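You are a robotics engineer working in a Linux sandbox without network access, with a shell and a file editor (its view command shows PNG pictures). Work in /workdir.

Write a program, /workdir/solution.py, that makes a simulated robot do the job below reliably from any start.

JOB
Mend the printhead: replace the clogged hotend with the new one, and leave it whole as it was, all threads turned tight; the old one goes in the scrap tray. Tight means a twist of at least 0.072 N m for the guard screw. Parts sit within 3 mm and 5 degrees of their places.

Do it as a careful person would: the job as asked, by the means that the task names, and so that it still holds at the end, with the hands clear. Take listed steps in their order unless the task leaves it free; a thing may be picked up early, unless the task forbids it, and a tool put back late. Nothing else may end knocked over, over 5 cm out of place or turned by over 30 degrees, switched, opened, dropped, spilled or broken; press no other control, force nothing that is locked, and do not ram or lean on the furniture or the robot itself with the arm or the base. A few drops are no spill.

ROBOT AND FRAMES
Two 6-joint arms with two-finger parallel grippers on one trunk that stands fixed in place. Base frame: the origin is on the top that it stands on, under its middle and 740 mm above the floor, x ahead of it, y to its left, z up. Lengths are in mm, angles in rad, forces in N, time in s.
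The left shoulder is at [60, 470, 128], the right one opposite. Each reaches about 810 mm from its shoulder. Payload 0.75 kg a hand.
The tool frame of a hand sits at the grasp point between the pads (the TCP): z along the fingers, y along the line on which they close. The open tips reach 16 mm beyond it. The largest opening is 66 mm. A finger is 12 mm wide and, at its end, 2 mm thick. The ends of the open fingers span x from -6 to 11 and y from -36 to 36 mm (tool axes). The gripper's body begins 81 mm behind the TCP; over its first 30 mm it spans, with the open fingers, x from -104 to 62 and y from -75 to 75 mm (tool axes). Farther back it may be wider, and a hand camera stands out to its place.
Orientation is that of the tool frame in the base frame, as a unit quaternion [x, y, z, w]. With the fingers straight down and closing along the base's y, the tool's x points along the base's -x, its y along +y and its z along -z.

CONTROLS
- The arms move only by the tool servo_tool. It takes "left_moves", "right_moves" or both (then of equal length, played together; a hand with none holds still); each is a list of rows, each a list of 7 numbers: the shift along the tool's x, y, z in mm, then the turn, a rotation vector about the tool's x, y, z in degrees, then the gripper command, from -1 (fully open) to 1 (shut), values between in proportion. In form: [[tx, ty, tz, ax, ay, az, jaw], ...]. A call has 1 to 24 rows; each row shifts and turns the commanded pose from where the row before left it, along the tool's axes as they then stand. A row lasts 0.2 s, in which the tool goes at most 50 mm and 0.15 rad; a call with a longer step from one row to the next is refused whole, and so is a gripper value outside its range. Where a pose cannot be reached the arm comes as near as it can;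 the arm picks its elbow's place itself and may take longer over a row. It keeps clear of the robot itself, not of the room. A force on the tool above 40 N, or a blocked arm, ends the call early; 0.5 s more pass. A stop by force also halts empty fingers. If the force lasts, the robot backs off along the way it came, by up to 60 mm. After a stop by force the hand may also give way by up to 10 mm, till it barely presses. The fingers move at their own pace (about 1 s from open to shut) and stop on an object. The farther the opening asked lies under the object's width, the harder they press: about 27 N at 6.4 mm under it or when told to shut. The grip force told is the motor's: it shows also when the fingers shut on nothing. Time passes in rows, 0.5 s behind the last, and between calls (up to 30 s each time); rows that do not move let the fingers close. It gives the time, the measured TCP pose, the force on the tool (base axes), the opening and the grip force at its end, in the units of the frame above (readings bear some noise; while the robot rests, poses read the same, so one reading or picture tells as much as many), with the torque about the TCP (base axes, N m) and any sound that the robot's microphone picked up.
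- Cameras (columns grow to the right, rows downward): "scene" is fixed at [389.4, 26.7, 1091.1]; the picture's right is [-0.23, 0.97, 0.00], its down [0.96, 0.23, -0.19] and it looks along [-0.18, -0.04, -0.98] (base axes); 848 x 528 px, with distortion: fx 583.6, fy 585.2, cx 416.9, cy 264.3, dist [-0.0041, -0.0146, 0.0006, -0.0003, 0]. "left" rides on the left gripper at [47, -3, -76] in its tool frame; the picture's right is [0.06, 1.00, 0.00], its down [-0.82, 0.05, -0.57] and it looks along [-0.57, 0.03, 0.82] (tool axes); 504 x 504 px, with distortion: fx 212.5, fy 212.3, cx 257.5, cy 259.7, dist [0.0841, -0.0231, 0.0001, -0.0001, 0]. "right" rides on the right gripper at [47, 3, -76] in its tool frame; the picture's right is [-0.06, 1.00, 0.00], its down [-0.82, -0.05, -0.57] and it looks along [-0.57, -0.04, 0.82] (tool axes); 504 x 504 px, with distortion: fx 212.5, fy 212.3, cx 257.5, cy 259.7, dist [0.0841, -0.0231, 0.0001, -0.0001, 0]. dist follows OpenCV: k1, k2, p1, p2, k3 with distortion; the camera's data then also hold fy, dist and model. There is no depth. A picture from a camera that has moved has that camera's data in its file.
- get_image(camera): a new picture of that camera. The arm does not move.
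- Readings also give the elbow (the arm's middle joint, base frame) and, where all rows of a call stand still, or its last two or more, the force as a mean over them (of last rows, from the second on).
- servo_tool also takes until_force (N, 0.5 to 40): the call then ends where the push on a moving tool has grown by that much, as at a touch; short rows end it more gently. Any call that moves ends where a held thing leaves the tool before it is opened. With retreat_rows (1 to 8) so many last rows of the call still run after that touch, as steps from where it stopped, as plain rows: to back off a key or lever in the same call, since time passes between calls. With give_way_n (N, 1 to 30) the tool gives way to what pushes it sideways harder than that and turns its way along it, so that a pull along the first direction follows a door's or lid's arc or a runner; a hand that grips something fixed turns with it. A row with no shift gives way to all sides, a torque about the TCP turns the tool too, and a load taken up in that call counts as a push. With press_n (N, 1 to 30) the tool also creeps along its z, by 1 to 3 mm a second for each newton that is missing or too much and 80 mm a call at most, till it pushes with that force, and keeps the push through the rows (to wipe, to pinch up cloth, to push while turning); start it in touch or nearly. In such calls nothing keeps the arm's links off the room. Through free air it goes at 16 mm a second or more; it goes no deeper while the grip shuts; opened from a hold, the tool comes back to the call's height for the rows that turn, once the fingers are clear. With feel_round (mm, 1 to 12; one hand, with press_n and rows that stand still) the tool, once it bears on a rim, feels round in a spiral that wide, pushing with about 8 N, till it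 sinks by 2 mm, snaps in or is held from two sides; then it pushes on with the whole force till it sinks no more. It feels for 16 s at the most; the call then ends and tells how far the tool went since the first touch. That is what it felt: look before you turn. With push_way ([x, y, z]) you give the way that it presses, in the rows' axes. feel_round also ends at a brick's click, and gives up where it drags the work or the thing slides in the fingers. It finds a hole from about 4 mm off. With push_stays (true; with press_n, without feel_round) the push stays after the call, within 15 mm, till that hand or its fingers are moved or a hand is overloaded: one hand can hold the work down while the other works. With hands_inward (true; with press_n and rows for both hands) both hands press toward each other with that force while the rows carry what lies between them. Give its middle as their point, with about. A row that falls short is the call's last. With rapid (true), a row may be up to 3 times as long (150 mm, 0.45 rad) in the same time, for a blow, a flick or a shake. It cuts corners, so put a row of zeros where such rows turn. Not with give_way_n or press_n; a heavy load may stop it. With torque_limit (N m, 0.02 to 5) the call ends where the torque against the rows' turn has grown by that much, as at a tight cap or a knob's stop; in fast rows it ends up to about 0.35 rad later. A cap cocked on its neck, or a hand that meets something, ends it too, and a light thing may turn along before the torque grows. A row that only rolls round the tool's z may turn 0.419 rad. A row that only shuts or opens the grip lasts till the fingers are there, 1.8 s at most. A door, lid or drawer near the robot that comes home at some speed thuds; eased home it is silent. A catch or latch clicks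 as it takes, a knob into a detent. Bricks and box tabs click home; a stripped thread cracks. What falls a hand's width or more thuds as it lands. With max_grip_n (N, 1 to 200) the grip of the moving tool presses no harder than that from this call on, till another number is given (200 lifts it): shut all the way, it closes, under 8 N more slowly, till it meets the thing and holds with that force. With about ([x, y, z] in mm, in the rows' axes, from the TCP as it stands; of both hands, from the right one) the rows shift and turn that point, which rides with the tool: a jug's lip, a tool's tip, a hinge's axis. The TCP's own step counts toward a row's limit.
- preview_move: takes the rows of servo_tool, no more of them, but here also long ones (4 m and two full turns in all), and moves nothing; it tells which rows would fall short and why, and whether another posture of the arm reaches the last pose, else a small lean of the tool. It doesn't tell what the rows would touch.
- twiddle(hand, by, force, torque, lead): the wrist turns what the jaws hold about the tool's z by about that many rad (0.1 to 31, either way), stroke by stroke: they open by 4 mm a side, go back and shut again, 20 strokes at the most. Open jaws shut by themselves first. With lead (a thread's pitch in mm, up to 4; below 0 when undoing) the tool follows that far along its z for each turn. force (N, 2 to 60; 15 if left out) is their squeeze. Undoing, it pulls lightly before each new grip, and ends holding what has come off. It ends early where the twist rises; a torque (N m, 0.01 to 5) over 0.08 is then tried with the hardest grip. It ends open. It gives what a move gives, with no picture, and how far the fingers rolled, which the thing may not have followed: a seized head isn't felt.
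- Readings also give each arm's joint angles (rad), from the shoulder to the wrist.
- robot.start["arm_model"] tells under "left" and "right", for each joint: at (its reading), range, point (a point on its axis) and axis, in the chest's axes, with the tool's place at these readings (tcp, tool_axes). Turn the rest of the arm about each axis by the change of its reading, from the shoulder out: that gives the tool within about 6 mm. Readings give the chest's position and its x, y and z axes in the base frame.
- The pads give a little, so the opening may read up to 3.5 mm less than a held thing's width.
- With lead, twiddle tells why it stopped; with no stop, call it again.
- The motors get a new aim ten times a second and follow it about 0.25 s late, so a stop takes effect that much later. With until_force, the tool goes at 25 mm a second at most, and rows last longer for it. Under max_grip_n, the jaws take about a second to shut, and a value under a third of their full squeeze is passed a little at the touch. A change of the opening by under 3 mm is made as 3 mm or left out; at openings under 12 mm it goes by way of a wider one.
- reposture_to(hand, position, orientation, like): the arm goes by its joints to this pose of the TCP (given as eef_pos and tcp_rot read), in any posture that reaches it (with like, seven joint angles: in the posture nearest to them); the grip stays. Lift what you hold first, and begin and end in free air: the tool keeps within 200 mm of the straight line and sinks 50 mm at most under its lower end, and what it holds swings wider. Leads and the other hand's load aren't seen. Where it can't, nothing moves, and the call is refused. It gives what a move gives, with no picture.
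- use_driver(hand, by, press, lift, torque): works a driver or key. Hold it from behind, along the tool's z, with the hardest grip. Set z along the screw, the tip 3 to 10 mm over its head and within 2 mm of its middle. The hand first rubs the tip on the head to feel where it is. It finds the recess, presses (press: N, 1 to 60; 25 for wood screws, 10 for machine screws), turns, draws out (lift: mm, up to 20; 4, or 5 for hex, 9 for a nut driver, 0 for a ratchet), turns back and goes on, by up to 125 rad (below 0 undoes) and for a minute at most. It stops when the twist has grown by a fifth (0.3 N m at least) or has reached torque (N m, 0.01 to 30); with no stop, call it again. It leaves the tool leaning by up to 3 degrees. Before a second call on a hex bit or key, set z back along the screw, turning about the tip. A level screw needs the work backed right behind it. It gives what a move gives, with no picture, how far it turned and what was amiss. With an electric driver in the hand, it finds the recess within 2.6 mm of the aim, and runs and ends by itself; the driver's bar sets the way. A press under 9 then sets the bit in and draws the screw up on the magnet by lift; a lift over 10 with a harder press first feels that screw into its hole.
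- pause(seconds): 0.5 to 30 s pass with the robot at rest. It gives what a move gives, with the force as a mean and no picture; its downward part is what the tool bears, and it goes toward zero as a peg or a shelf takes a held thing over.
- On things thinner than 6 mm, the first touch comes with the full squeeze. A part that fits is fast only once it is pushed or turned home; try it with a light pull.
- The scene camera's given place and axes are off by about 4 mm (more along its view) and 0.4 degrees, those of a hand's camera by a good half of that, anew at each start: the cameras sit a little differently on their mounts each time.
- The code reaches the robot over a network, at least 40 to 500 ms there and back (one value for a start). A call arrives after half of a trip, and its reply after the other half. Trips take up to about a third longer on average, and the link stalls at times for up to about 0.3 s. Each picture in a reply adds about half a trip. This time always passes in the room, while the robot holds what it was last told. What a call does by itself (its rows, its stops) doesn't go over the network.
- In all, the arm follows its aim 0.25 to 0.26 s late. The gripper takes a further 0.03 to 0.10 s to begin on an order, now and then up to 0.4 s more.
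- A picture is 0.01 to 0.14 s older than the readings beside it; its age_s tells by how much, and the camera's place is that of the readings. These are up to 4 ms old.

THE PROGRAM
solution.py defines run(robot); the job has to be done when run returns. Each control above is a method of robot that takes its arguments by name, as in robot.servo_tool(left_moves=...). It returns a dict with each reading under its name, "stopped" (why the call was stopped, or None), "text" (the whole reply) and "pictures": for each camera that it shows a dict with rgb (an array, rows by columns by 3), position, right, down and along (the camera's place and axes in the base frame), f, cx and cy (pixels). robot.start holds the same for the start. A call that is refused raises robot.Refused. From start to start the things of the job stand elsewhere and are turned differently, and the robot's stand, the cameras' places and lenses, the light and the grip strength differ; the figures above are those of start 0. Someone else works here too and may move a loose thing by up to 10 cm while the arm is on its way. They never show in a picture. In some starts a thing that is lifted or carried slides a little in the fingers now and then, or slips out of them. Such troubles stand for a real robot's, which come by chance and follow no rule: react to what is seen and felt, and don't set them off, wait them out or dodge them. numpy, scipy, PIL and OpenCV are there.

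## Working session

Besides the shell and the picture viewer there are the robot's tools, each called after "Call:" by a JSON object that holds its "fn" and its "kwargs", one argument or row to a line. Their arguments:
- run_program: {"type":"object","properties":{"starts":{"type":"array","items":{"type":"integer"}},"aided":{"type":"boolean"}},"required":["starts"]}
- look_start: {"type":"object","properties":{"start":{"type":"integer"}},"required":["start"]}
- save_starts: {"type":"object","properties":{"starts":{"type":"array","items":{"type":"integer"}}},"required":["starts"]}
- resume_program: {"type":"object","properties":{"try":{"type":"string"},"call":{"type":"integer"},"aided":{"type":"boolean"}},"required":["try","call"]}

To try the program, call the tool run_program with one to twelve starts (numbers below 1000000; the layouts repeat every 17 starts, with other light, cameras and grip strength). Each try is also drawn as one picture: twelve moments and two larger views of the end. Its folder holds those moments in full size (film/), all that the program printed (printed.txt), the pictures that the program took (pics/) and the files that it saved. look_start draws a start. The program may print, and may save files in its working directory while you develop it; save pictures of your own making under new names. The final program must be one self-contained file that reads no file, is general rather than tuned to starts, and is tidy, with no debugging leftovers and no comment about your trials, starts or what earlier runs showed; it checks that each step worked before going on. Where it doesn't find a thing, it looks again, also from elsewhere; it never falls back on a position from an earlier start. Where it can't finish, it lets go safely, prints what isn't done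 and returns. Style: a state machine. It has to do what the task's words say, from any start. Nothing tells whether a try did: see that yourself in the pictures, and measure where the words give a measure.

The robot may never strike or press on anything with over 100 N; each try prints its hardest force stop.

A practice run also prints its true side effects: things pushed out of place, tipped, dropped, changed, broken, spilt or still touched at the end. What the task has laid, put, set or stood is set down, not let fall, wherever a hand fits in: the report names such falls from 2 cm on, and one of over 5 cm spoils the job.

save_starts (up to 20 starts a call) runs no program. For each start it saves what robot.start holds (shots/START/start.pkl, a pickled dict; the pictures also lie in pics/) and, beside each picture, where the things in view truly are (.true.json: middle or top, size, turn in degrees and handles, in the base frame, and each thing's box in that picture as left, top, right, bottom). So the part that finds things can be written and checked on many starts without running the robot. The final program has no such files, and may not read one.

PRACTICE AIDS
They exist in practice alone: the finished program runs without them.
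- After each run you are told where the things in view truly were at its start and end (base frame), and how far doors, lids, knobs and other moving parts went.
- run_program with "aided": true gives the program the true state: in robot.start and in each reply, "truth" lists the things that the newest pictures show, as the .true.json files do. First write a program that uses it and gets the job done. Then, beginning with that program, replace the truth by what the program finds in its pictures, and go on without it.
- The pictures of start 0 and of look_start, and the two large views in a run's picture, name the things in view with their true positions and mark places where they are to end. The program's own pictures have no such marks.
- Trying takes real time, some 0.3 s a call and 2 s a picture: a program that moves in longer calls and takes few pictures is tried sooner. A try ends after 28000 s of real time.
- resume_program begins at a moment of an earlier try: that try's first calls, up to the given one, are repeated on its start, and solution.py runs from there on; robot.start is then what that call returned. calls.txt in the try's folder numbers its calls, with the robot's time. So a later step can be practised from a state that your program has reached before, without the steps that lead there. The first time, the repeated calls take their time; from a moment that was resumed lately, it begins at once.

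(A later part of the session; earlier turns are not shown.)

View /tmp/m0.png

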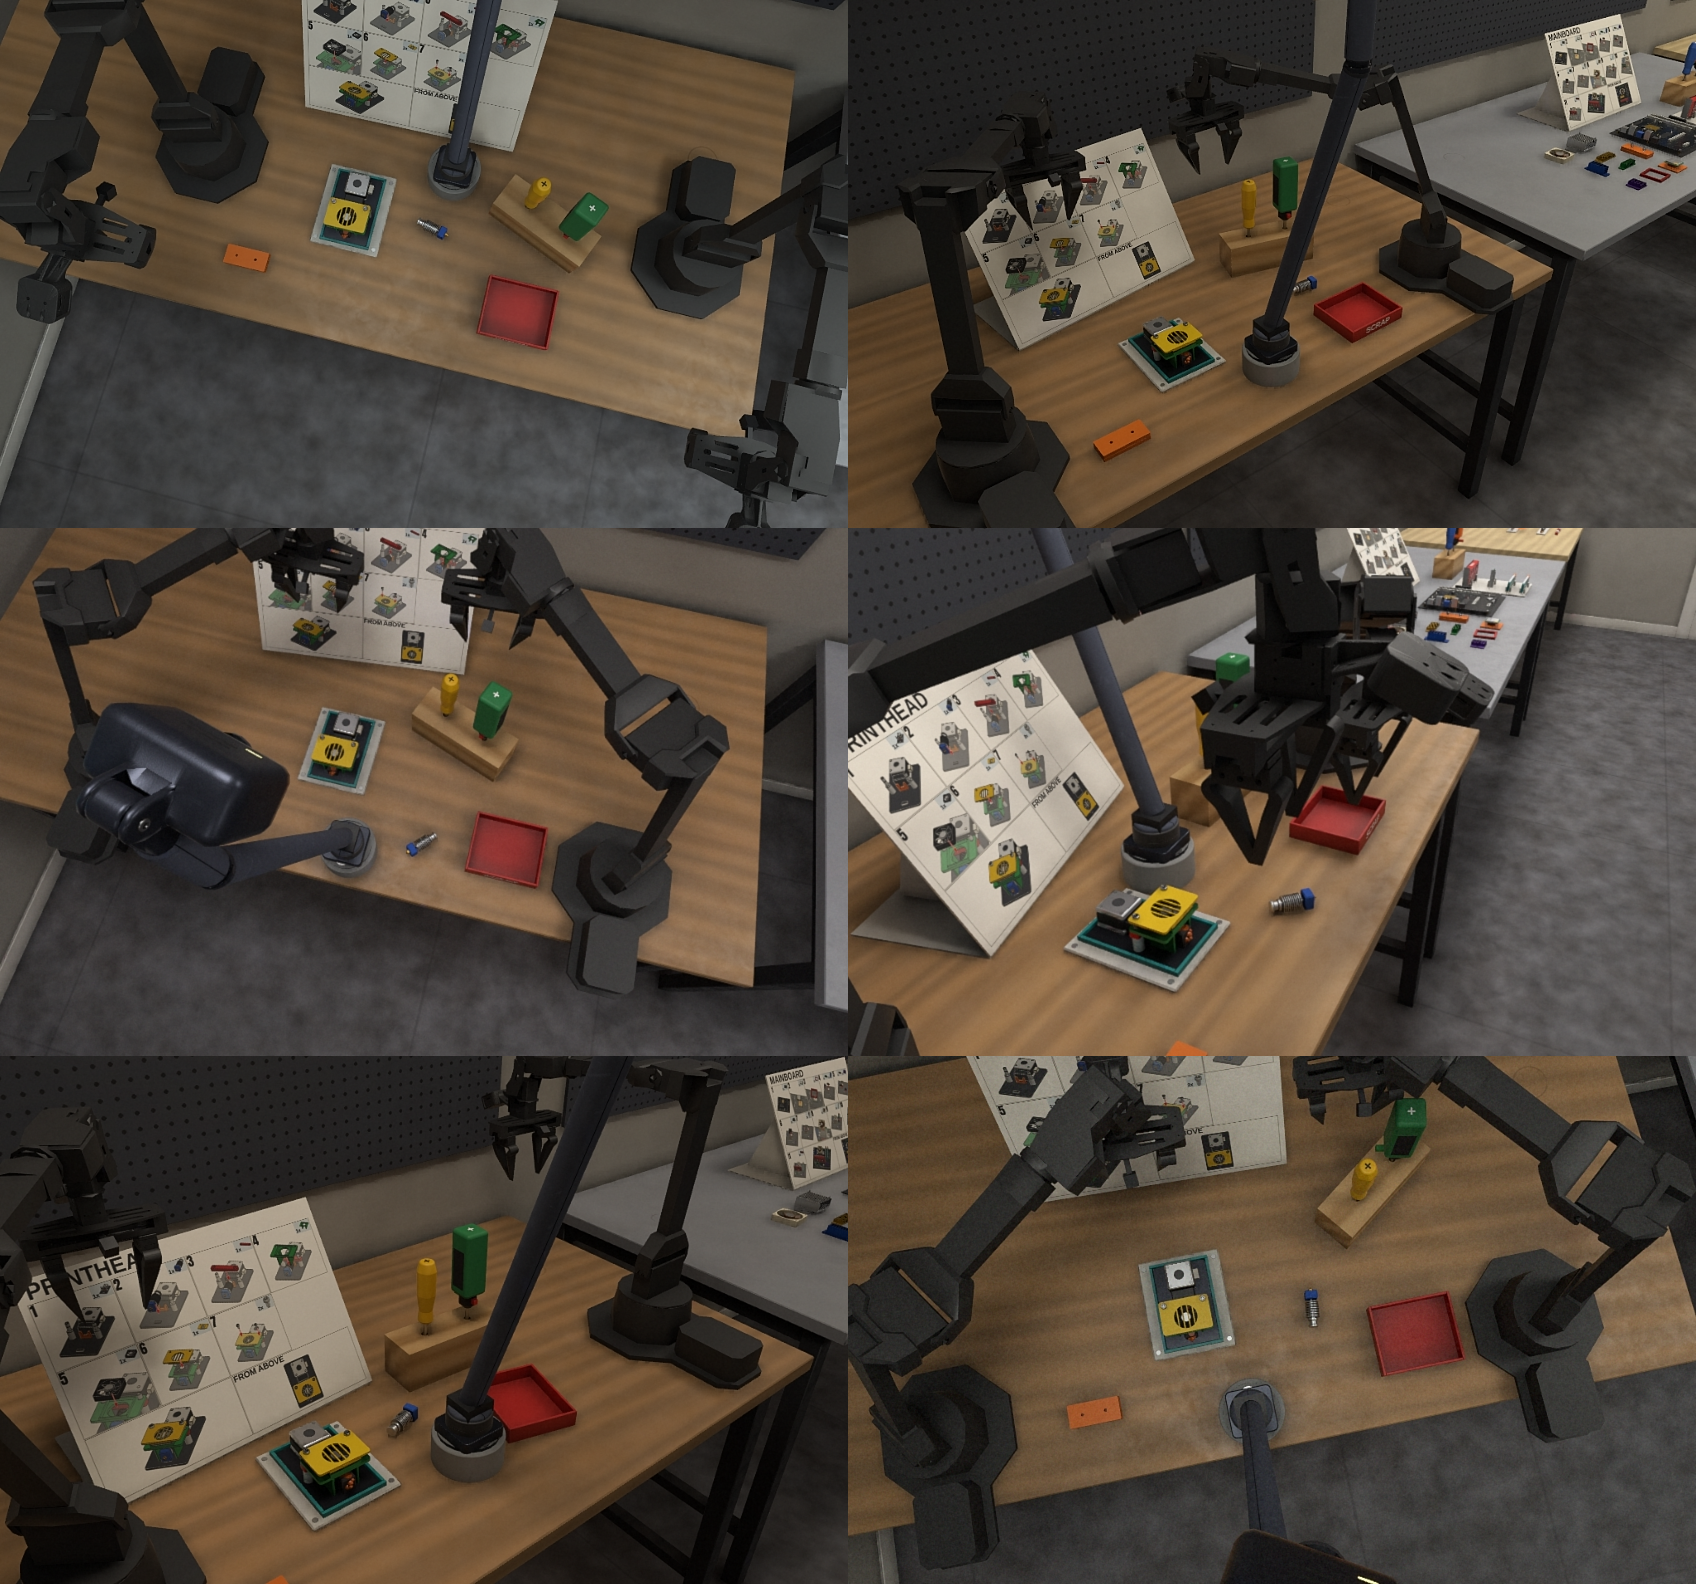

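View /tmp/m1.png

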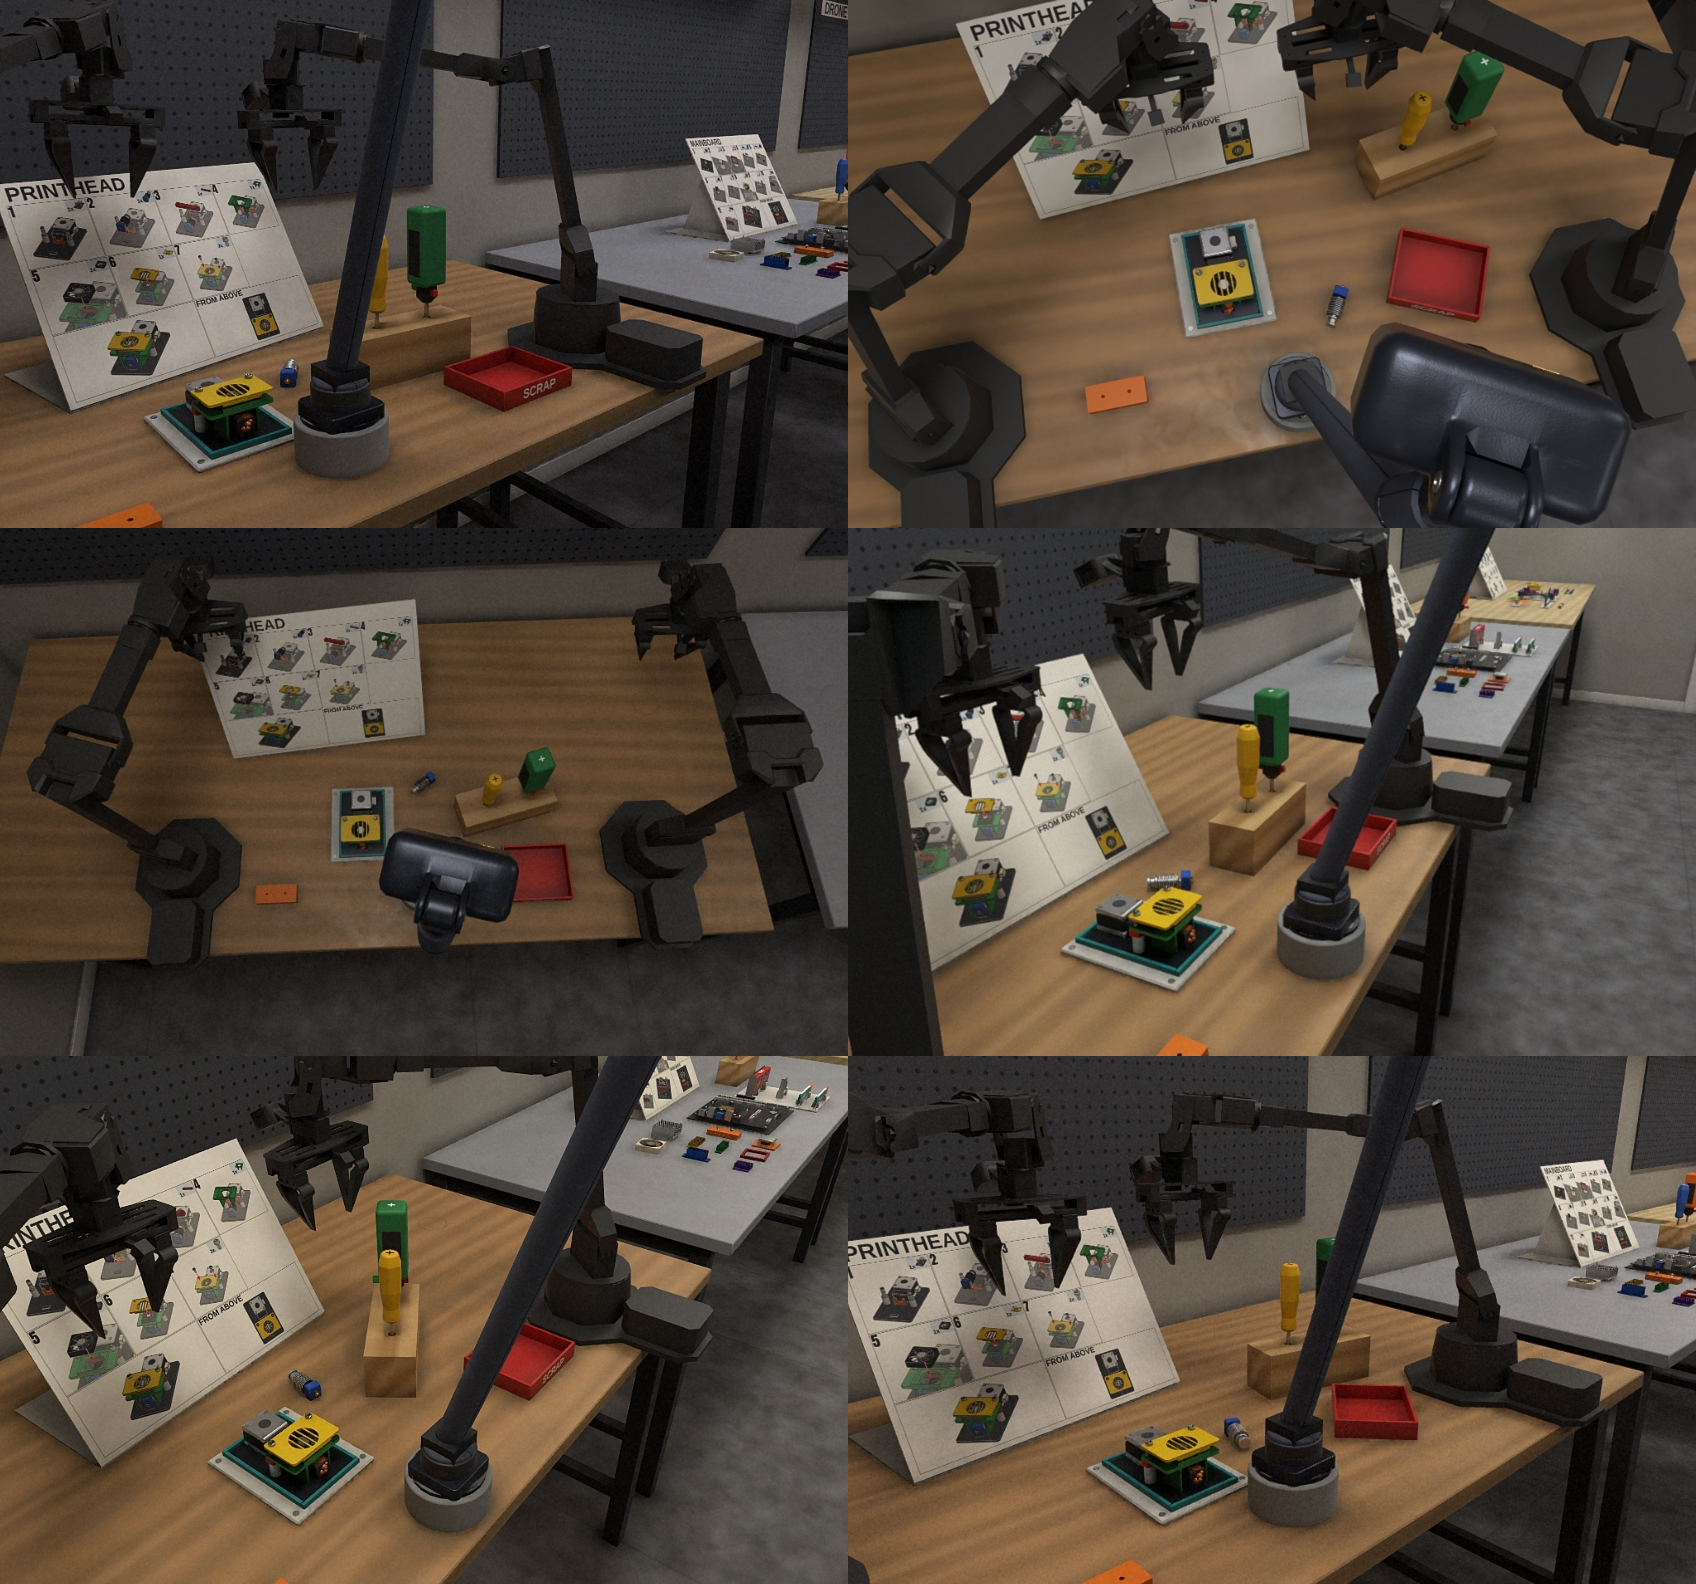

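View /tmp/m2.png

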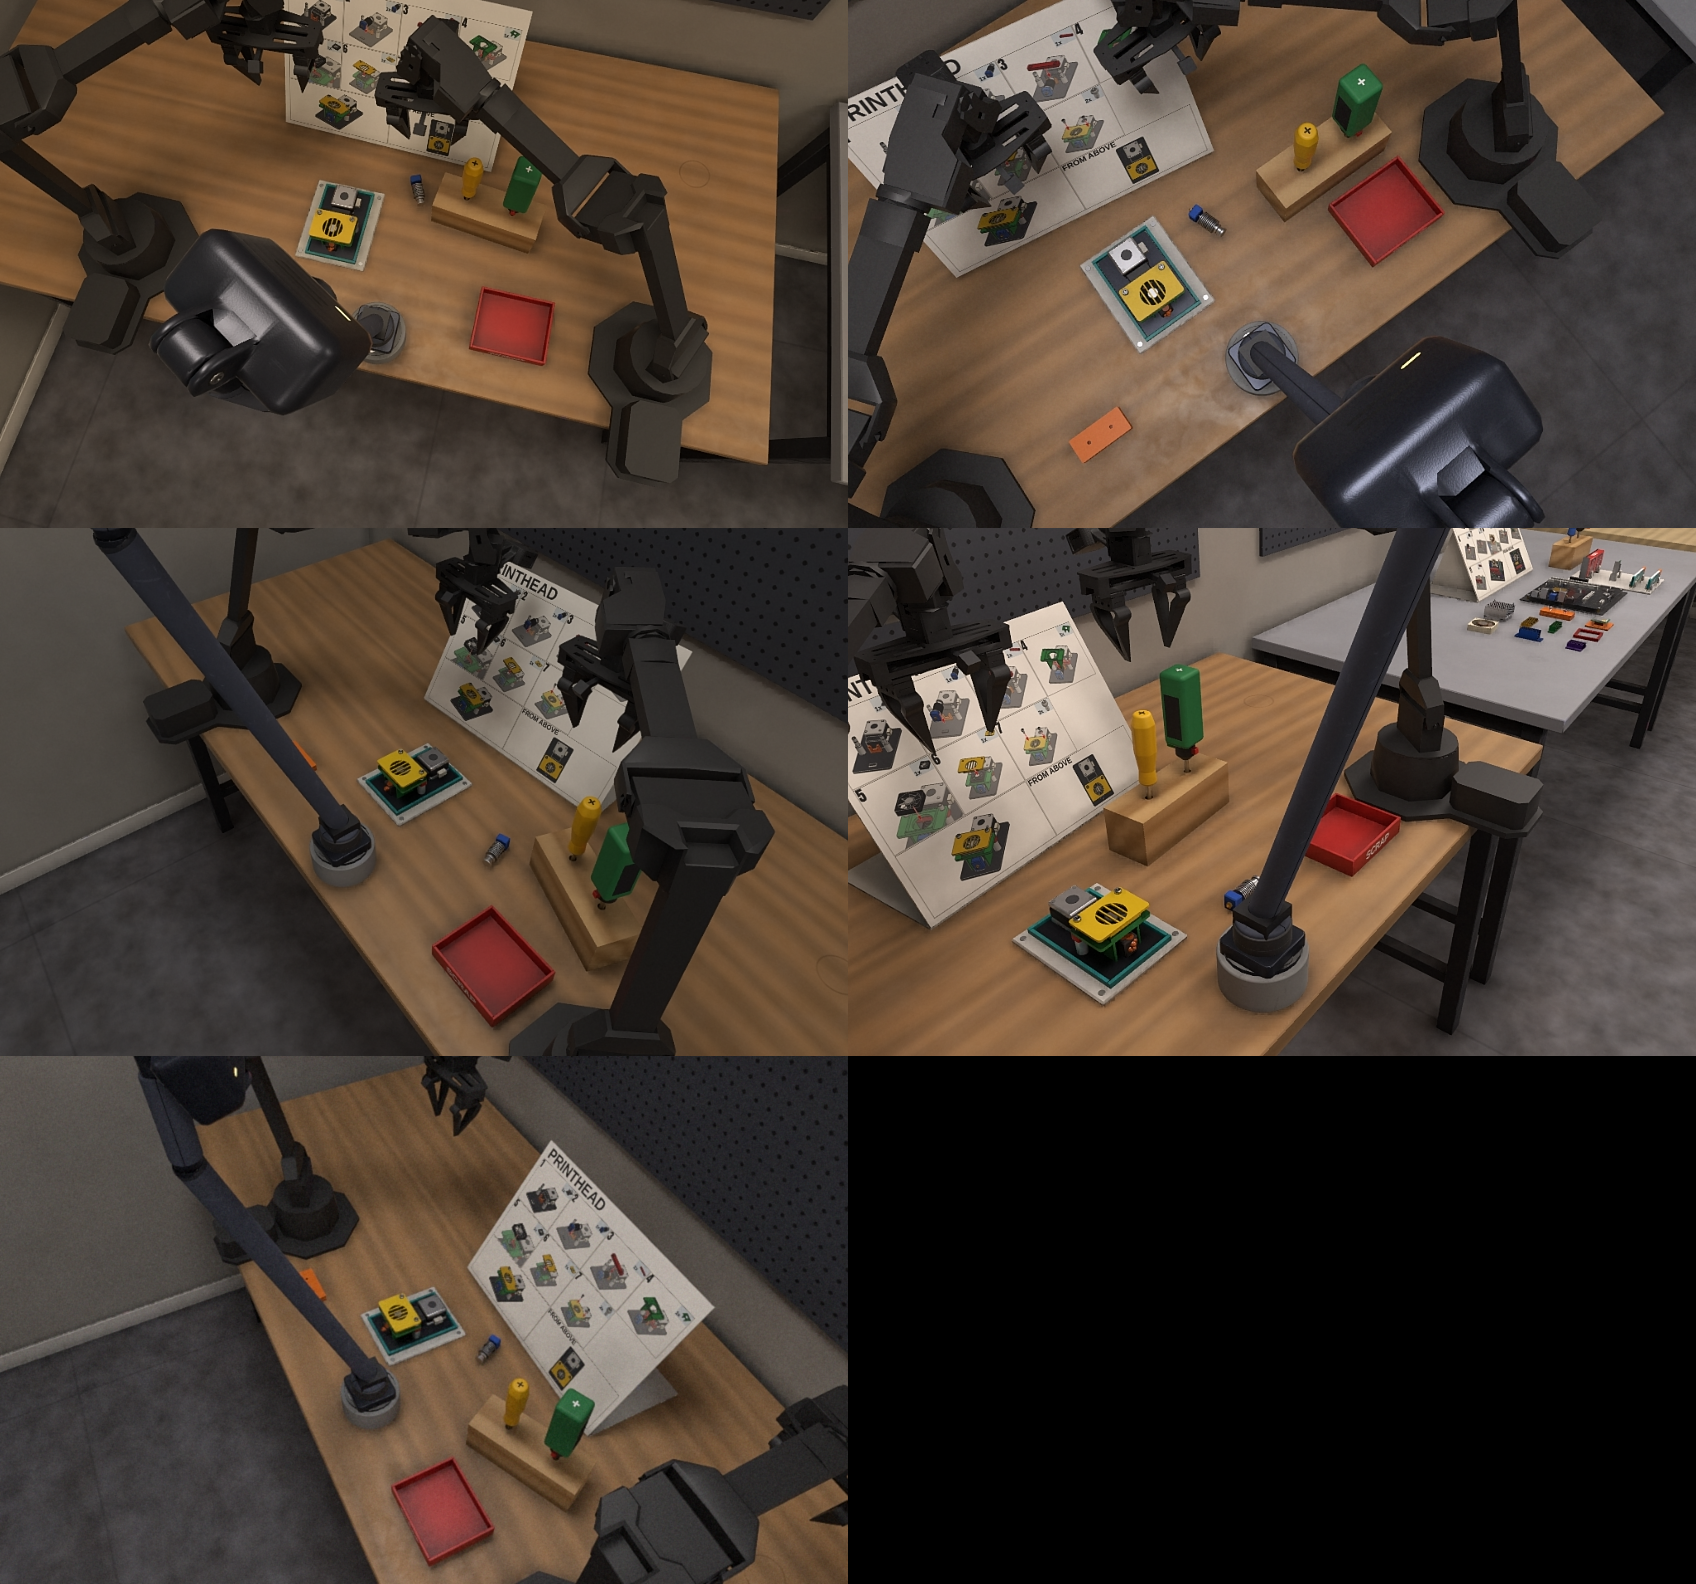

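```bash
cd /workdir; cat > show.py <<'E'
import pickle,json,sys
import numpy as np
for s in range(17):
    t=json.load(open(f'shots/{s}/pics/000_scene.true.json'))['things']
    c=json.load(open(f'shots/{s}/pics/000_scene.json'))
    d=pickle.load(open(f'shots/{s}/start.pkl','rb'))
    print('---',s,c['position'],c['f'],'L',d['left_eef_pos'],'R',d['right_eef_pos'], 'sh',d['arm_model']['left'][1]['point'] if isinstance(d['arm_model']['left'],list) else '')
    o=''
    for x in t:
        if 'centre' in x and x['name'] not in('fan duct','small fan','guard screw','clogged hotend','fan guard'): o+=f"{x['name'][:12]} {[int(v) for v in x['centre']]} {x.get('yaw')}; "
    print('    ',o)
d=pickle.load(open('shots/0/start.pkl','rb'))
for k,v in d.items():
    if k!='pictures': print(k,v)
print({k:{a:(b if a!='rgb' else b.shape) for a,b in v.items()} for k,v in d['pictures'].items()})
E
python3 show.py
```

```text
--- 0 [389.4, 26.7, 1091.1] 583.6 L [394.2, 469.6, 201.8] R [314.0, -400.5, 327.1] sh 
     new hotend [114, -13, 11] 167.0; screw block [252, -340, 7] 90.0; scrap tray [232, 175, 13] 90.0; electric cro [81, 223, 159] 66.0; printhead ca [112, -170, 30] 90.0; 
--- 1 [-756.3, 588.1, 827.6] 711.2 L [356.5, 217.6, 221.3] R [335.2, -105.8, 241.2] sh 
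     new hotend [149, -201, 11] -4.0; cross screwd [296, -169, 101] -103.0; electric cro [277, -250, 159] -103.0; leaflet [435, 142, 133] -81.0; way bar (gre [282, -252, 108] None; tool block [286, -209, 35] -103.0; electric cro [277, -251, 55] None; printhead ca [138, 120, 30] -90.0; scrap tray [18, -225, 13] -90.0; screw block [-2, 290, 7] -90.0; 
--- 2 [-210.9, -168.7, 991.1] 560.5 L [332.2, 119.6, 255.4] R [316.6, -156.7, 275.0] sh 
     new hotend [41, -123, 11] -133.0; neck clamp [181, 70, 35] -90.0; electric cro [247, -191, 159] -111.0; cross screwd [276, -113, 101] -111.0; way bar (gre [252, -193, 108] None; leaflet [482, 96, 133] -84.0; tool block [261, -151, 35] -111.0; printhead ca [188, 70, 30] -90.0; scrap tray [68, -275, 13] -90.0; 
--- 3 [484.4, -666.3, 600.6] 711.2 L [287.9, 0.0, 218.8] R [307.1, -285.0, 331.1] sh 
     new hotend [200, 10, 11] 134.0; neck clamp [69, -120, 35] 90.0; scrap tray [182, 225, 13] 90.0; printhead ca [62, -120, 30] 90.0; screw block [202, -290, 7] 90.0; cross screwd [-26, 187, 101] 87.0; electric cro [-22, 270, 159] 87.0; tool block [-24, 228, 35] 87.0; 
--- 4 [-541.8, 501.5, 662.4] 711.2 L [237.3, 345.3, 254.9] R [394.7, -470.4, 201.9] sh 
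     new hotend [107, 31, 11] 20.0; neck clamp [81, 170, 35] -90.0; leaflet [298, 226, 133] -85.0; printhead ca [88, 170, 30] -90.0; electric cro [195, -162, 159] -92.0; way bar (gre [200, -162, 108] None; screw block [-52, 340, 7] -90.0; electric cro [195, -162, 55] None; tool block [196, -120, 35] -92.0; 
--- 5 [-20.3, -19.0, 1051.9] 664.9 L [340.7, 91.8, 219.9] R [363.4, -204.5, 221.0] sh 
     new hotend [142, -125, 11] 83.0; electric cro [338, -288, 159] -12.0; cross screwd [286, -221, 101] -53.0; way bar (gre [338, -284, 108] None; leaflet [491, 71, 133] -92.0; tool block [311, -256, 35] -53.0; printhead ca [188, 70, 30] -90.0; scrap tray [68, -275, 13] -90.0; screw block [48, 240, 7] -90.0; 
--- 6 [-581.1, 382.3, 369.8] 711.2 L [336.6, 108.2, 265.1] R [322.7, -142.1, 257.0] sh 
     new hotend [216, -60, 11] -126.0; neck clamp [131, 70, 35] -90.0; cross screwd [152, -160, 101] -94.0; electric cro [148, -243, 159] -94.0; leaflet [426, 11, 133] -78.0; way bar (gre [153, -244, 108] None; electric cro [147, -244, 55] None; tool block [150, -201, 35] -94.0; printhead ca [138, 70, 30] -90.0; 
--- 7 [-156.0, 74.8, 974.0] 711.2 L [331.5, 120.5, 220.9] R [333.1, -120.1, 220.4] sh 
     new hotend [111, -82, 11] 61.0; cross screwd [307, -222, 101] -79.0; leaflet [443, 117, 133] -85.0; electric cro [324, -303, 159] -79.0; way bar (gre [329, -303, 108] None; tool block [315, -262, 35] -79.0; printhead ca [188, 70, 30] -90.0; electric cro [324, -304, 55] None; scrap tray [126, -235, 13] -115.0; 
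--- 8 [-227.8, 20.8, 1104.8] 556.2 L [397.7, 360.2, 249.8] R [394.6, -470.2, 202.3] sh 
     new hotend [220, -10, 11] 38.0; leaflet [413, 199, 133] -85.0; electric cro [169, -211, 159] -76.0; printhead ca [138, 120, 30] -90.0; tool block [158, -171, 35] -76.0; cross screwd [148, -131, 101] -76.0; 
--- 9 [-242.6, 641.5, 488.2] 711.2 L [319.5, 150.8, 220.9] R [268.3, -103.7, 279.2] sh 
     new hotend [234, -46, 11] -57.0; neck clamp [181, 70, 35] -90.0; cross screwd [186, -177, 101] -88.0; electric cro [190, -260, 159] -88.0; leaflet [442, 22, 133] -96.0; way bar (gre [195, -260, 108] None; printhead ca [188, 70, 30] -90.0; tool block [188, -218, 35] -88.0; electric cro [189, -260, 55] None; screw block [48, 240, 7] -90.0; 
--- 10 [-325.9, 476.8, 634.1] 711.2 L [315.5, 158.0, 221.3] R [317.2, -153.1, 221.2] sh 
     new hotend [274, -41, 11] -100.0; neck clamp [181, 70, 35] -90.0; electric cro [251, -211, 159] -54.0; way bar (gre [255, -209, 108] None; cross screwd [201, -145, 101] -54.0; tool block [225, -178, 35] -54.0; printhead ca [188, 70, 30] -90.0; leaflet [472, 17, 133] -86.0; scrap tray [68, -275, 13] -90.0; 
--- 11 [-492.4, 503.6, 426.3] 711.2 L [326.2, 134.6, 220.3] R [333.3, -112.2, 220.2] sh 
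     new hotend [158, -55, 11] 68.0; neck clamp [131, 70, 35] -90.0; leaflet [439, 102, 133] -83.0; cross screwd [248, -239, 101] -101.0; electric cro [233, -321, 159] -101.0; tool block [240, -280, 35] -101.0; printhead ca [138, 70, 30] -90.0; scrap tray [81, -241, 13] -46.0; screw block [-2, 240, 7] -90.0; 
--- 12 [-183.3, -114.6, 986.7] 565.4 L [288.7, 205.2, 285.1] R [285.8, -20.7, 219.5] sh 
     new hotend [287, -5, 11] 114.0; neck clamp [181, 120, 35] -90.0; cross screwd [263, -101, 101] -97.0; electric cro [254, -184, 159] -97.0; way bar (gre [258, -184, 108] None; tool block [258, -142, 35] -97.0; electric cro [253, -184, 55] None; leaflet [463, 72, 133] -92.0; printhead ca [188, 120, 30] -90.0; 
--- 13 [-80.8, 52.8, 1024.0] 711.2 L [329.4, 127.3, 221.0] R [333.9, -109.6, 220.3] sh 
     new hotend [212, -53, 11] 108.0; leaflet [423, 67, 133] -98.0; cross screwd [180, -200, 101] -89.0; electric cro [182, -283, 159] -89.0; printhead ca [188, 70, 30] -90.0; way bar (gre [187, -284, 108] None; tool block [180, -241, 35] -89.0; screw block [48, 240, 7] -90.0; scrap tray [68, -275, 13] -90.0; 
--- 14 [-244.0, -535.5, 796.0] 618.8 L [333.5, 115.8, 220.4] R [306.8, -174.4, 245.0] sh 
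     new hotend [202, -132, 11] 109.0; neck clamp [181, 70, 35] -90.0; cross screwd [247, -241, 101] -109.0; electric cro [221, -320, 159] -109.0; leaflet [455, 44, 133] -84.0; way bar (gre [225, -321, 108] None; printhead ca [188, 70, 30] -90.0; tool block [233, -280, 35] -109.0; electric cro [220, -320, 55] None; 
--- 15 [-346.5, 441.5, 596.0] 711.2 L [339.3, 97.1, 244.7] R [313.9, -162.2, 272.2] sh 
     new hotend [99, -88, 11] -178.0; neck clamp [181, 70, 35] -90.0; electric cro [291, -197, 159] -85.0; cross screwd [283, -114, 101] -85.0; way bar (gre [296, -197, 108] None; electric cro [290, -198, 55] None; leaflet [477, -17, 133] -84.0; tool block [286, -155, 35] -85.0; printhead ca [188, 70, 30] -90.0; 
--- 16 [-188.3, -547.0, 970.5] 647.9 L [319.5, 333.6, 267.4] R [395.0, -469.2, 202.4] sh 
     new hotend [235, 4, 11] 115.0; electric cro [200, -248, 159] -64.0; way bar (gre [204, -247, 108] None; printhead ca [138, 120, 30] -90.0; tool block [181, -211, 35] -64.0; cross screwd [163, -174, 101] -64.0; leaflet [394, -11, 133] -91.0; screw block [-2, 290, 7] -90.0; 
stopped None
text clock: 0.0
left_eef_pos: [394.2, 469.6, 201.8]
left_tcp_rot: [-0.001, 1.0, 0.0, -0.01]
left_contact_force: [0.2, -0.3, 0.7]
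left_ft_torque: [0.02, -0.01, -0.01]
left_opening: 65.9
left_gripper_force: 0.1
left_joint angles: [0.002, -0.066, 0.0, 1.735, 0.0, 1.492, 0.003]
left_elbow: [100.1, 470.0, 431.1]
right_eef_pos: [314.0, -400.5, 327.1]
right_tcp_rot: [0.0, 1.0, -0.003, -0.009]
right_contact_force: [-0.6, 0.4, 0.6]
right_ft_torque: [0.02, -0.05, 0.01]
right_opening: 65.9
right_gripper_force: 0.0
right_joint angles: [0.267, -0.255, 0.0, 1.51, 0.0, 1.906, 0.267]
right_elbow: [43.0, -475.0, 433.0]
chest position: [-0.0, 0.1, 127.9]
chest axes: [[1.0, 0.0, 0.0], [0.0, 1.0, 0.0], [0.0, 0.0, 1.0]]
clock 0.0
left_eef_pos [394.2, 469.6, 201.8]
left_tcp_rot [-0.001, 1.0, 0.0, -0.01]
left_contact_force [0.2, -0.3, 0.7]
left_ft_torque [0.02, -0.01, -0.01]
left_opening 65.9
left_gripper_force 0.1
left_joint angles [0.002, -0.066, 0.0, 1.735, 0.0, 1.492, 0.003]
left_elbow [100.1, 470.0, 431.1]
right_eef_pos [314.0, -400.5, 327.1]
right_tcp_rot [0.0, 1.0, -0.003, -0.009]
right_contact_force [-0.6, 0.4, 0.6]
right_ft_torque [0.02, -0.05, 0.01]
right_opening 65.9
right_gripper_force 0.0
right_joint angles [0.267, -0.255, 0.0, 1.51, 0.0, 1.906, 0.267]
right_elbow [43.0, -475.0, 433.0]
chest position [-0.0, 0.1, 127.9]
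chest axes [[1.0, 0.0, 0.0], [0.0, 1.0, 0.0], [0.0, 0.0, 1.0]]
arm_model {'left': {'at': [0.00192, -0.06545, 0.00017, 1.73556, -0.0007, 1.49226, 0.00279], 'range': [[-3.05433, 3.05433], [-1.81514, 1.22173], [0.0, 0.0], [0.03491, 3.10669], [-3.05433, 3.05433], [-1.8326, 2.19911], [-3.05433, 3.05433]], 'point': [[60.0, 470.0, -48.0], [60.0, 470.0, 0.0], [60.0, 470.0, 0.0], [99.8, 469.9, 303.3], [298.8, 469.5, 283.5], [398.3, 469.3, 273.6], [396.2, 469.4, 168.8]], 'axis': [[0.0, 0.0, -1.0], [0.002, 1.0, 0.0], [0.0, 0.0, 0.0], [0.002, 1.0, 0.0], [-0.9951, 0.002, 0.0991], [0.002, 1.0, 0.0007], [0.0206, -0.0008, 0.9998]], 'slides': [False, False, False, False, False, False, False], 'tcp': [394.3, 469.5, 73.9], 'tool_axes': [[-0.9998, -0.0016, 0.0198], [-0.0016, 1.0, 0.0008], [-0.0198, 0.0008, -0.9998]]}, 'right': {'at': [0.26669, -0.25499, 0.0, 1.50988, -0.00035, 1.9059, 0.26651], 'range': [[-3.05433, 3.05433], [-1.81514, 1.22173], [0.0, 0.0], [0.03491, 3.10669], [-3.05433, 3.05433], [-1.8326, 2.19911], [-3.05433, 3.05433]], 'point': [[60.0, -470.0, -48.0], [60.0, -470.0, 0.0], [60.0, -470.0, 0.0], [42.6, -474.8, 305.4], [226.0, -424.7, 367.5], [317.7, -399.6, 398.6], [315.7, -400.2, 293.8]], 'axis': [[0.0, 0.0, 1.0], [-0.2635, 0.9647, 0.0], [0.0, 0.0, 0.0], [-0.2635, 0.9647, 0.0], [0.9169, 0.2504, 0.3107], [-0.2633, 0.9647, -0.0004], [-0.0185, -0.0054, -0.9998]], 'slides': [False, False, False, False, False, False, False], 'tcp': [314.0, -400.7, 198.9], 'tool_axes': [[-0.9998, 0.0008, 0.0177], [0.0007, 1.0, -0.0054], [-0.0177, -0.0054, -0.9998]]}}
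{'scene': {'position': array([ 389.4,   26.7, 1091.1]), 'right': array([-0.232 ,  0.9727,  0.    ]), 'down': array([ 0.9552,  0.2279, -0.1889]), 'along': array([-0.1837, -0.0438, -0.982 ]), 'f': 583.6, 'cx': 416.9, 'cy': 264.3, 'fy': 585.2, 'dist': array([-0.0041, -0.0146,  0.0006, -0.0003,  0.    ]), 'model': 'radial', 'age_s': 0.038, 'rgb': (528, 848, 3)}, 'right': {'position': array([ 268.6, -396.5,  403.1]), 'right': array([ 0.0589,  0.9982, -0.0072]), 'down': array([ 0.8273, -0.0448,  0.56  ]), 'along': array([ 0.5587, -0.0389, -0.8285]), 'f': 212.5, 'cx': 257.5, 'cy': 259.7, 'fy': 212.3, 'dist': array([ 0.0841, -0.0231,  0.0001, -0.0001,  0.    ]), 'model': 'radial', 'age_s': 0.038, 'rgb': (504, 504, 3)}, 'left': {'position': array([349.2, 466. , 278. ]), 'right': array([-0.0628,  0.998 ,  0.0013]), 'down': array([0.8283, 0.0514, 0.558 ]), 'along': array([ 0.5569,  0.036 , -0.8299]), 'f': 212.5, 'cx': 257.5, 'cy': 259.7, 'fy': 212.3, 'dist': array([ 0.0841, -0.0231,  0.0001, -0.0001,  0.    ]), 'model': 'radial', 'age_s': 0.048, 'rgb': (504, 504, 3)}}
```

```bash
cd /workdir; python3 -c "
from PIL import Image
a=Image.open('shots/6/pics/000_scene.png').crop((0,150,340,420)).resize((1360,1080),Image.LANCZOS); a.save('/tmp/a.png')
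a=Image.open('shots/3/pics/000_scene.png').crop((0,110,480,480)).resize((1440,1110),Image.LANCZOS); a.save('/tmp/b.png')
"; python3 - <<'E'
import json
for s in (2,4,9):
  for x in json.load(open(f'/workdir/shots/{s}/pics/000_scene.true.json'))['things']: print(x)
  print()
E
```

```text
{'name': 'new hotend', 'centre': [41.0, -123.0, 11.0], 'size': [22.0, 64.0, 22.0], 'yaw': -133.0, 'tilt': 0, 'foot_top_z': [0.0, 22.0], 'box': [406, 304, 438, 329]}
{'name': 'neck clamp', 'centre': [181.0, 70.0, 35.0], 'size': [76.0, 14.0, 11.0], 'yaw': -90.0, 'tilt': 0, 'foot_top_z': [29.0, 40.0]}
{'name': 'fan duct', 'centre': [162.0, 70.0, 29.0], 'size': [76.0, 52.0, 38.0], 'yaw': -90.0, 'tilt': 0, 'foot_top_z': [10.0, 48.0], 'box': [312, 218, 359, 246]}
{'name': 'small fan', 'centre': [159.0, 70.0, 49.0], 'size': [40.0, 40.0, 10.0], 'yaw': -90.0, 'tilt': 0, 'foot_top_z': [44.0, 54.0], 'box': [325, 216, 344, 233]}
{'name': 'fan guard', 'centre': [162.0, 70.0, 53.0], 'size': [76.0, 52.0, 7.0], 'yaw': -90.0, 'tilt': 0, 'foot_top_z': [50.0, 57.0], 'box': [311, 206, 358, 240]}
{'name': 'guard screw', 'centre': [181.0, 40.0, 54.0], 'size': [9.0, 9.0, 14.0], 'yaw': -90.0, 'tilt': 0, 'foot_top_z': [47.0, 61.0], 'box': [351, 214, 356, 219]}
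{'name': 'clogged hotend', 'centre': [156.0, 70.0, 23.0], 'size': [22.0, 64.0, 22.0], 'yaw': -90.0, 'tilt': 0, 'foot_top_z': [12.0, 34.0], 'box': [327, 224, 343, 248]}
{'name': 'scrap tray', 'top': [68.0, -275.0, 4.0], 'size': [120.0, 100.0], 'yaw': -90.0}
{'name': 'electric cross screwdriver', 'centre': [247.0, -191.0, 159.0], 'size': [42.0, 42.0, 134.0], 'yaw': -111.0, 'tilt': 0, 'foot_top_z': [92.0, 226.0], 'box': [473, 153, 512, 211]}
{'name': 'cross screwdriver', 'centre': [276.0, -113.0, 101.0], 'size': [32.0, 28.0, 190.0], 'yaw': -111.0, 'tilt': 1, 'foot_top_z': [6.0, 196.0], 'box': [440, 145, 460, 189]}
{'name': 'way bar (green end pushed in: it drives in; red: o', 'centre': [252.0, -193.0, 108.0], 'moves': 'slides', 'axis': [-0.93, 0.36, 0.01], 'now': -5.0, 'shut_open': [-5.0, 5.0], 'box': [479, 206, 485, 211]}
{'name': 'leaflet', 'centre': [482.0, 96.0, 133.0], 'size': [420.0, 193.0, 265.0], 'yaw': -84.0, 'tilt': 0, 'foot_top_z': [0.0, 265.0], 'box': [253, -10, 486, 147]}
{'name': 'tool block', 'centre': [261.0, -151.0, 35.0], 'size': [190.0, 70.0, 70.0], 'yaw': -111.0, 'tilt': 0, 'foot_top_z': [0.0, 70.0], 'box': [412, 159, 518, 254]}
{'name': 'printhead carriage', 'centre': [188.0, 70.0, 30.0], 'size': [84.0, 132.0, 48.0], 'yaw': -90.0, 'tilt': 0, 'foot_top_z': [6.0, 54.0], 'box': [311, 184, 372, 257]}
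{'name': 'scrap tray', 'centre': [68.0, -275.0, 13.0], 'size': [130.0, 110.0, 26.0], 'yaw': -90.0, 'tilt': 0, 'foot_top_z': [0.0, 26.0], 'box': [465, 283, 548, 361]}

{'name': 'new hotend', 'centre': [107.0, 31.0, 11.0], 'size': [22.0, 64.0, 22.0], 'yaw': 20.0, 'tilt': 0, 'foot_top_z': [0.0, 22.0], 'box': [386, 347, 418, 380]}
{'name': 'neck clamp', 'centre': [81.0, 170.0, 35.0], 'size': [76.0, 14.0, 11.0], 'yaw': -90.0, 'tilt': 0, 'foot_top_z': [29.0, 40.0], 'box': [300, 401, 328, 416]}
{'name': 'fan duct', 'centre': [62.0, 170.0, 29.0], 'size': [76.0, 52.0, 38.0], 'yaw': -90.0, 'tilt': 0, 'foot_top_z': [10.0, 48.0], 'box': [300, 396, 370, 440]}
{'name': 'small fan', 'centre': [59.0, 170.0, 49.0], 'size': [40.0, 40.0, 10.0], 'yaw': -90.0, 'tilt': 0, 'foot_top_z': [44.0, 54.0], 'box': [322, 389, 357, 418]}
{'name': 'fan guard', 'centre': [62.0, 170.0, 53.0], 'size': [76.0, 52.0, 7.0], 'yaw': -90.0, 'tilt': 0, 'foot_top_z': [50.0, 57.0], 'box': [299, 374, 370, 421]}
{'name': 'guard screw', 'centre': [81.0, 200.0, 54.0], 'size': [9.0, 9.0, 14.0], 'yaw': -90.0, 'tilt': 0, 'foot_top_z': [47.0, 61.0], 'box': [303, 392, 310, 399]}
{'name': 'guard screw', 'centre': [81.0, 140.0, 54.0], 'size': [9.0, 9.0, 14.0], 'yaw': -90.0, 'tilt': 0, 'foot_top_z': [47.0, 61.0], 'box': [343, 374, 351, 381]}
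{'name': 'clogged hotend', 'centre': [56.0, 170.0, 23.0], 'size': [22.0, 64.0, 22.0], 'yaw': -90.0, 'tilt': 0, 'foot_top_z': [12.0, 34.0], 'box': [334, 415, 356, 438]}
{'name': 'scrap tray', 'top': [34.0, -134.0, 4.0], 'size': [120.0, 100.0], 'yaw': -15.0}
{'name': 'leaflet', 'centre': [298.0, 226.0, 133.0], 'size': [420.0, 193.0, 265.0], 'yaw': -85.0, 'tilt': 0, 'foot_top_z': [0.0, 265.0], 'box': [18, 141, 372, 449]}
{'name': 'printhead carriage', 'centre': [88.0, 170.0, 30.0], 'size': [84.0, 132.0, 48.0], 'yaw': -90.0, 'tilt': 0, 'foot_top_z': [6.0, 54.0], 'box': [276, 365, 380, 455]}
{'name': 'electric cross screwdriver', 'centre': [195.0, -162.0, 159.0], 'size': [42.0, 42.0, 134.0], 'yaw': -92.0, 'tilt': 0, 'foot_top_z': [92.0, 226.0], 'box': [451, 167, 488, 253]}
{'name': 'way bar (green end pushed in: it drives in; red: o', 'centre': [200.0, -162.0, 108.0], 'moves': 'slides', 'axis': [-1.0, 0.04, 0.01], 'now': -5.0, 'shut_open': [-5.0, 5.0], 'box': [454, 236, 478, 249]}
{'name': 'screw block', 'centre': [-52.0, 340.0, 7.0], 'size': [80.0, 36.0, 14.0], 'yaw': -90.0, 'tilt': 0, 'foot_top_z': [0.0, 14.0], 'box': [250, 519, 294, 537]}
{'name': 'electric cross screwdriver shaft', 'centre': [195.0, -162.0, 55.0], 'moves': 'turns', 'axis': [0.01, 0.0, 1.0], 'pivot': [194.0, -162.0, 6.0], 'now': -0.0, 'shut_open': [0.0, 360.0], 'box': [465, 252, 469, 263]}
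{'name': 'tool block', 'centre': [196.0, -120.0, 35.0], 'size': [190.0, 70.0, 70.0], 'yaw': -92.0, 'tilt': 0, 'foot_top_z': [0.0, 70.0], 'box': [385, 244, 493, 337]}

{'name': 'new hotend', 'centre': [234.0, -46.0, 11.0], 'size': [22.0, 64.0, 22.0], 'yaw': -57.0, 'tilt': 0, 'foot_top_z': [0.0, 22.0], 'box': [299, 342, 347, 363]}
{'name': 'neck clamp', 'centre': [181.0, 70.0, 35.0], 'size': [76.0, 14.0, 11.0], 'yaw': -90.0, 'tilt': 0, 'foot_top_z': [29.0, 40.0], 'box': [281, 401, 295, 411]}
{'name': 'fan duct', 'centre': [162.0, 70.0, 29.0], 'size': [76.0, 52.0, 38.0], 'yaw': -90.0, 'tilt': 0, 'foot_top_z': [10.0, 48.0], 'box': [281, 376, 354, 426]}
{'name': 'small fan', 'centre': [159.0, 70.0, 49.0], 'size': [40.0, 40.0, 10.0], 'yaw': -90.0, 'tilt': 0, 'foot_top_z': [44.0, 54.0], 'box': [305, 372, 344, 399]}
{'name': 'fan guard', 'centre': [162.0, 70.0, 53.0], 'size': [76.0, 52.0, 7.0], 'yaw': -90.0, 'tilt': 0, 'foot_top_z': [50.0, 57.0], 'box': [280, 359, 354, 402]}
{'name': 'guard screw', 'centre': [181.0, 100.0, 54.0], 'size': [9.0, 9.0, 14.0], 'yaw': -90.0, 'tilt': 0, 'foot_top_z': [47.0, 61.0], 'box': [284, 381, 293, 389]}
{'name': 'guard screw', 'centre': [181.0, 40.0, 54.0], 'size': [9.0, 9.0, 14.0], 'yaw': -90.0, 'tilt': 0, 'foot_top_z': [47.0, 61.0], 'box': [315, 357, 322, 364]}
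{'name': 'clogged hotend', 'centre': [156.0, 70.0, 23.0], 'size': [22.0, 64.0, 22.0], 'yaw': -90.0, 'tilt': 0, 'foot_top_z': [12.0, 34.0], 'box': [328, 396, 347, 422]}
{'name': 'cross screwdriver', 'centre': [186.0, -177.0, 101.0], 'size': [32.0, 28.0, 190.0], 'yaw': -88.0, 'tilt': 1, 'foot_top_z': [6.0, 196.0], 'box': [388, 197, 412, 285]}
{'name': 'electric cross screwdriver', 'centre': [190.0, -260.0, 159.0], 'size': [42.0, 42.0, 134.0], 'yaw': -88.0, 'tilt': 0, 'foot_top_z': [92.0, 226.0], 'box': [405, 160, 442, 251]}
{'name': 'leaflet', 'centre': [442.0, 22.0, 133.0], 'size': [420.0, 193.0, 265.0], 'yaw': -96.0, 'tilt': 0, 'foot_top_z': [0.0, 265.0], 'box': [47, 126, 321, 445]}
{'name': 'way bar (green end pushed in: it drives in; red: o', 'centre': [195.0, -260.0, 108.0], 'moves': 'slides', 'axis': [-1.0, -0.03, 0.01], 'now': -5.0, 'shut_open': [-5.0, 5.0], 'box': [410, 235, 438, 244]}
{'name': 'printhead carriage', 'centre': [188.0, 70.0, 30.0], 'size': [84.0, 132.0, 48.0], 'yaw': -90.0, 'tilt': 0, 'foot_top_z': [6.0, 54.0], 'box': [235, 365, 366, 440]}
{'name': 'tool block', 'centre': [188.0, -218.0, 35.0], 'size': [190.0, 70.0, 70.0], 'yaw': -88.0, 'tilt': 0, 'foot_top_z': [0.0, 70.0], 'box': [361, 249, 458, 348]}
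{'name': 'electric cross screwdriver shaft', 'centre': [189.0, -260.0, 55.0], 'moves': 'turns', 'axis': [0.01, 0.0, 1.0], 'pivot': [189.0, -260.0, 6.0], 'now': -0.0, 'shut_open': [0.0, 360.0], 'box': [422, 251, 426, 264]}
{'name': 'screw block', 'centre': [48.0, 240.0, 7.0], 'size': [80.0, 36.0, 14.0], 'yaw': -90.0, 'tilt': 0, 'foot_top_z': [0.0, 14.0], 'box': [301, 506, 361, 537]}
```

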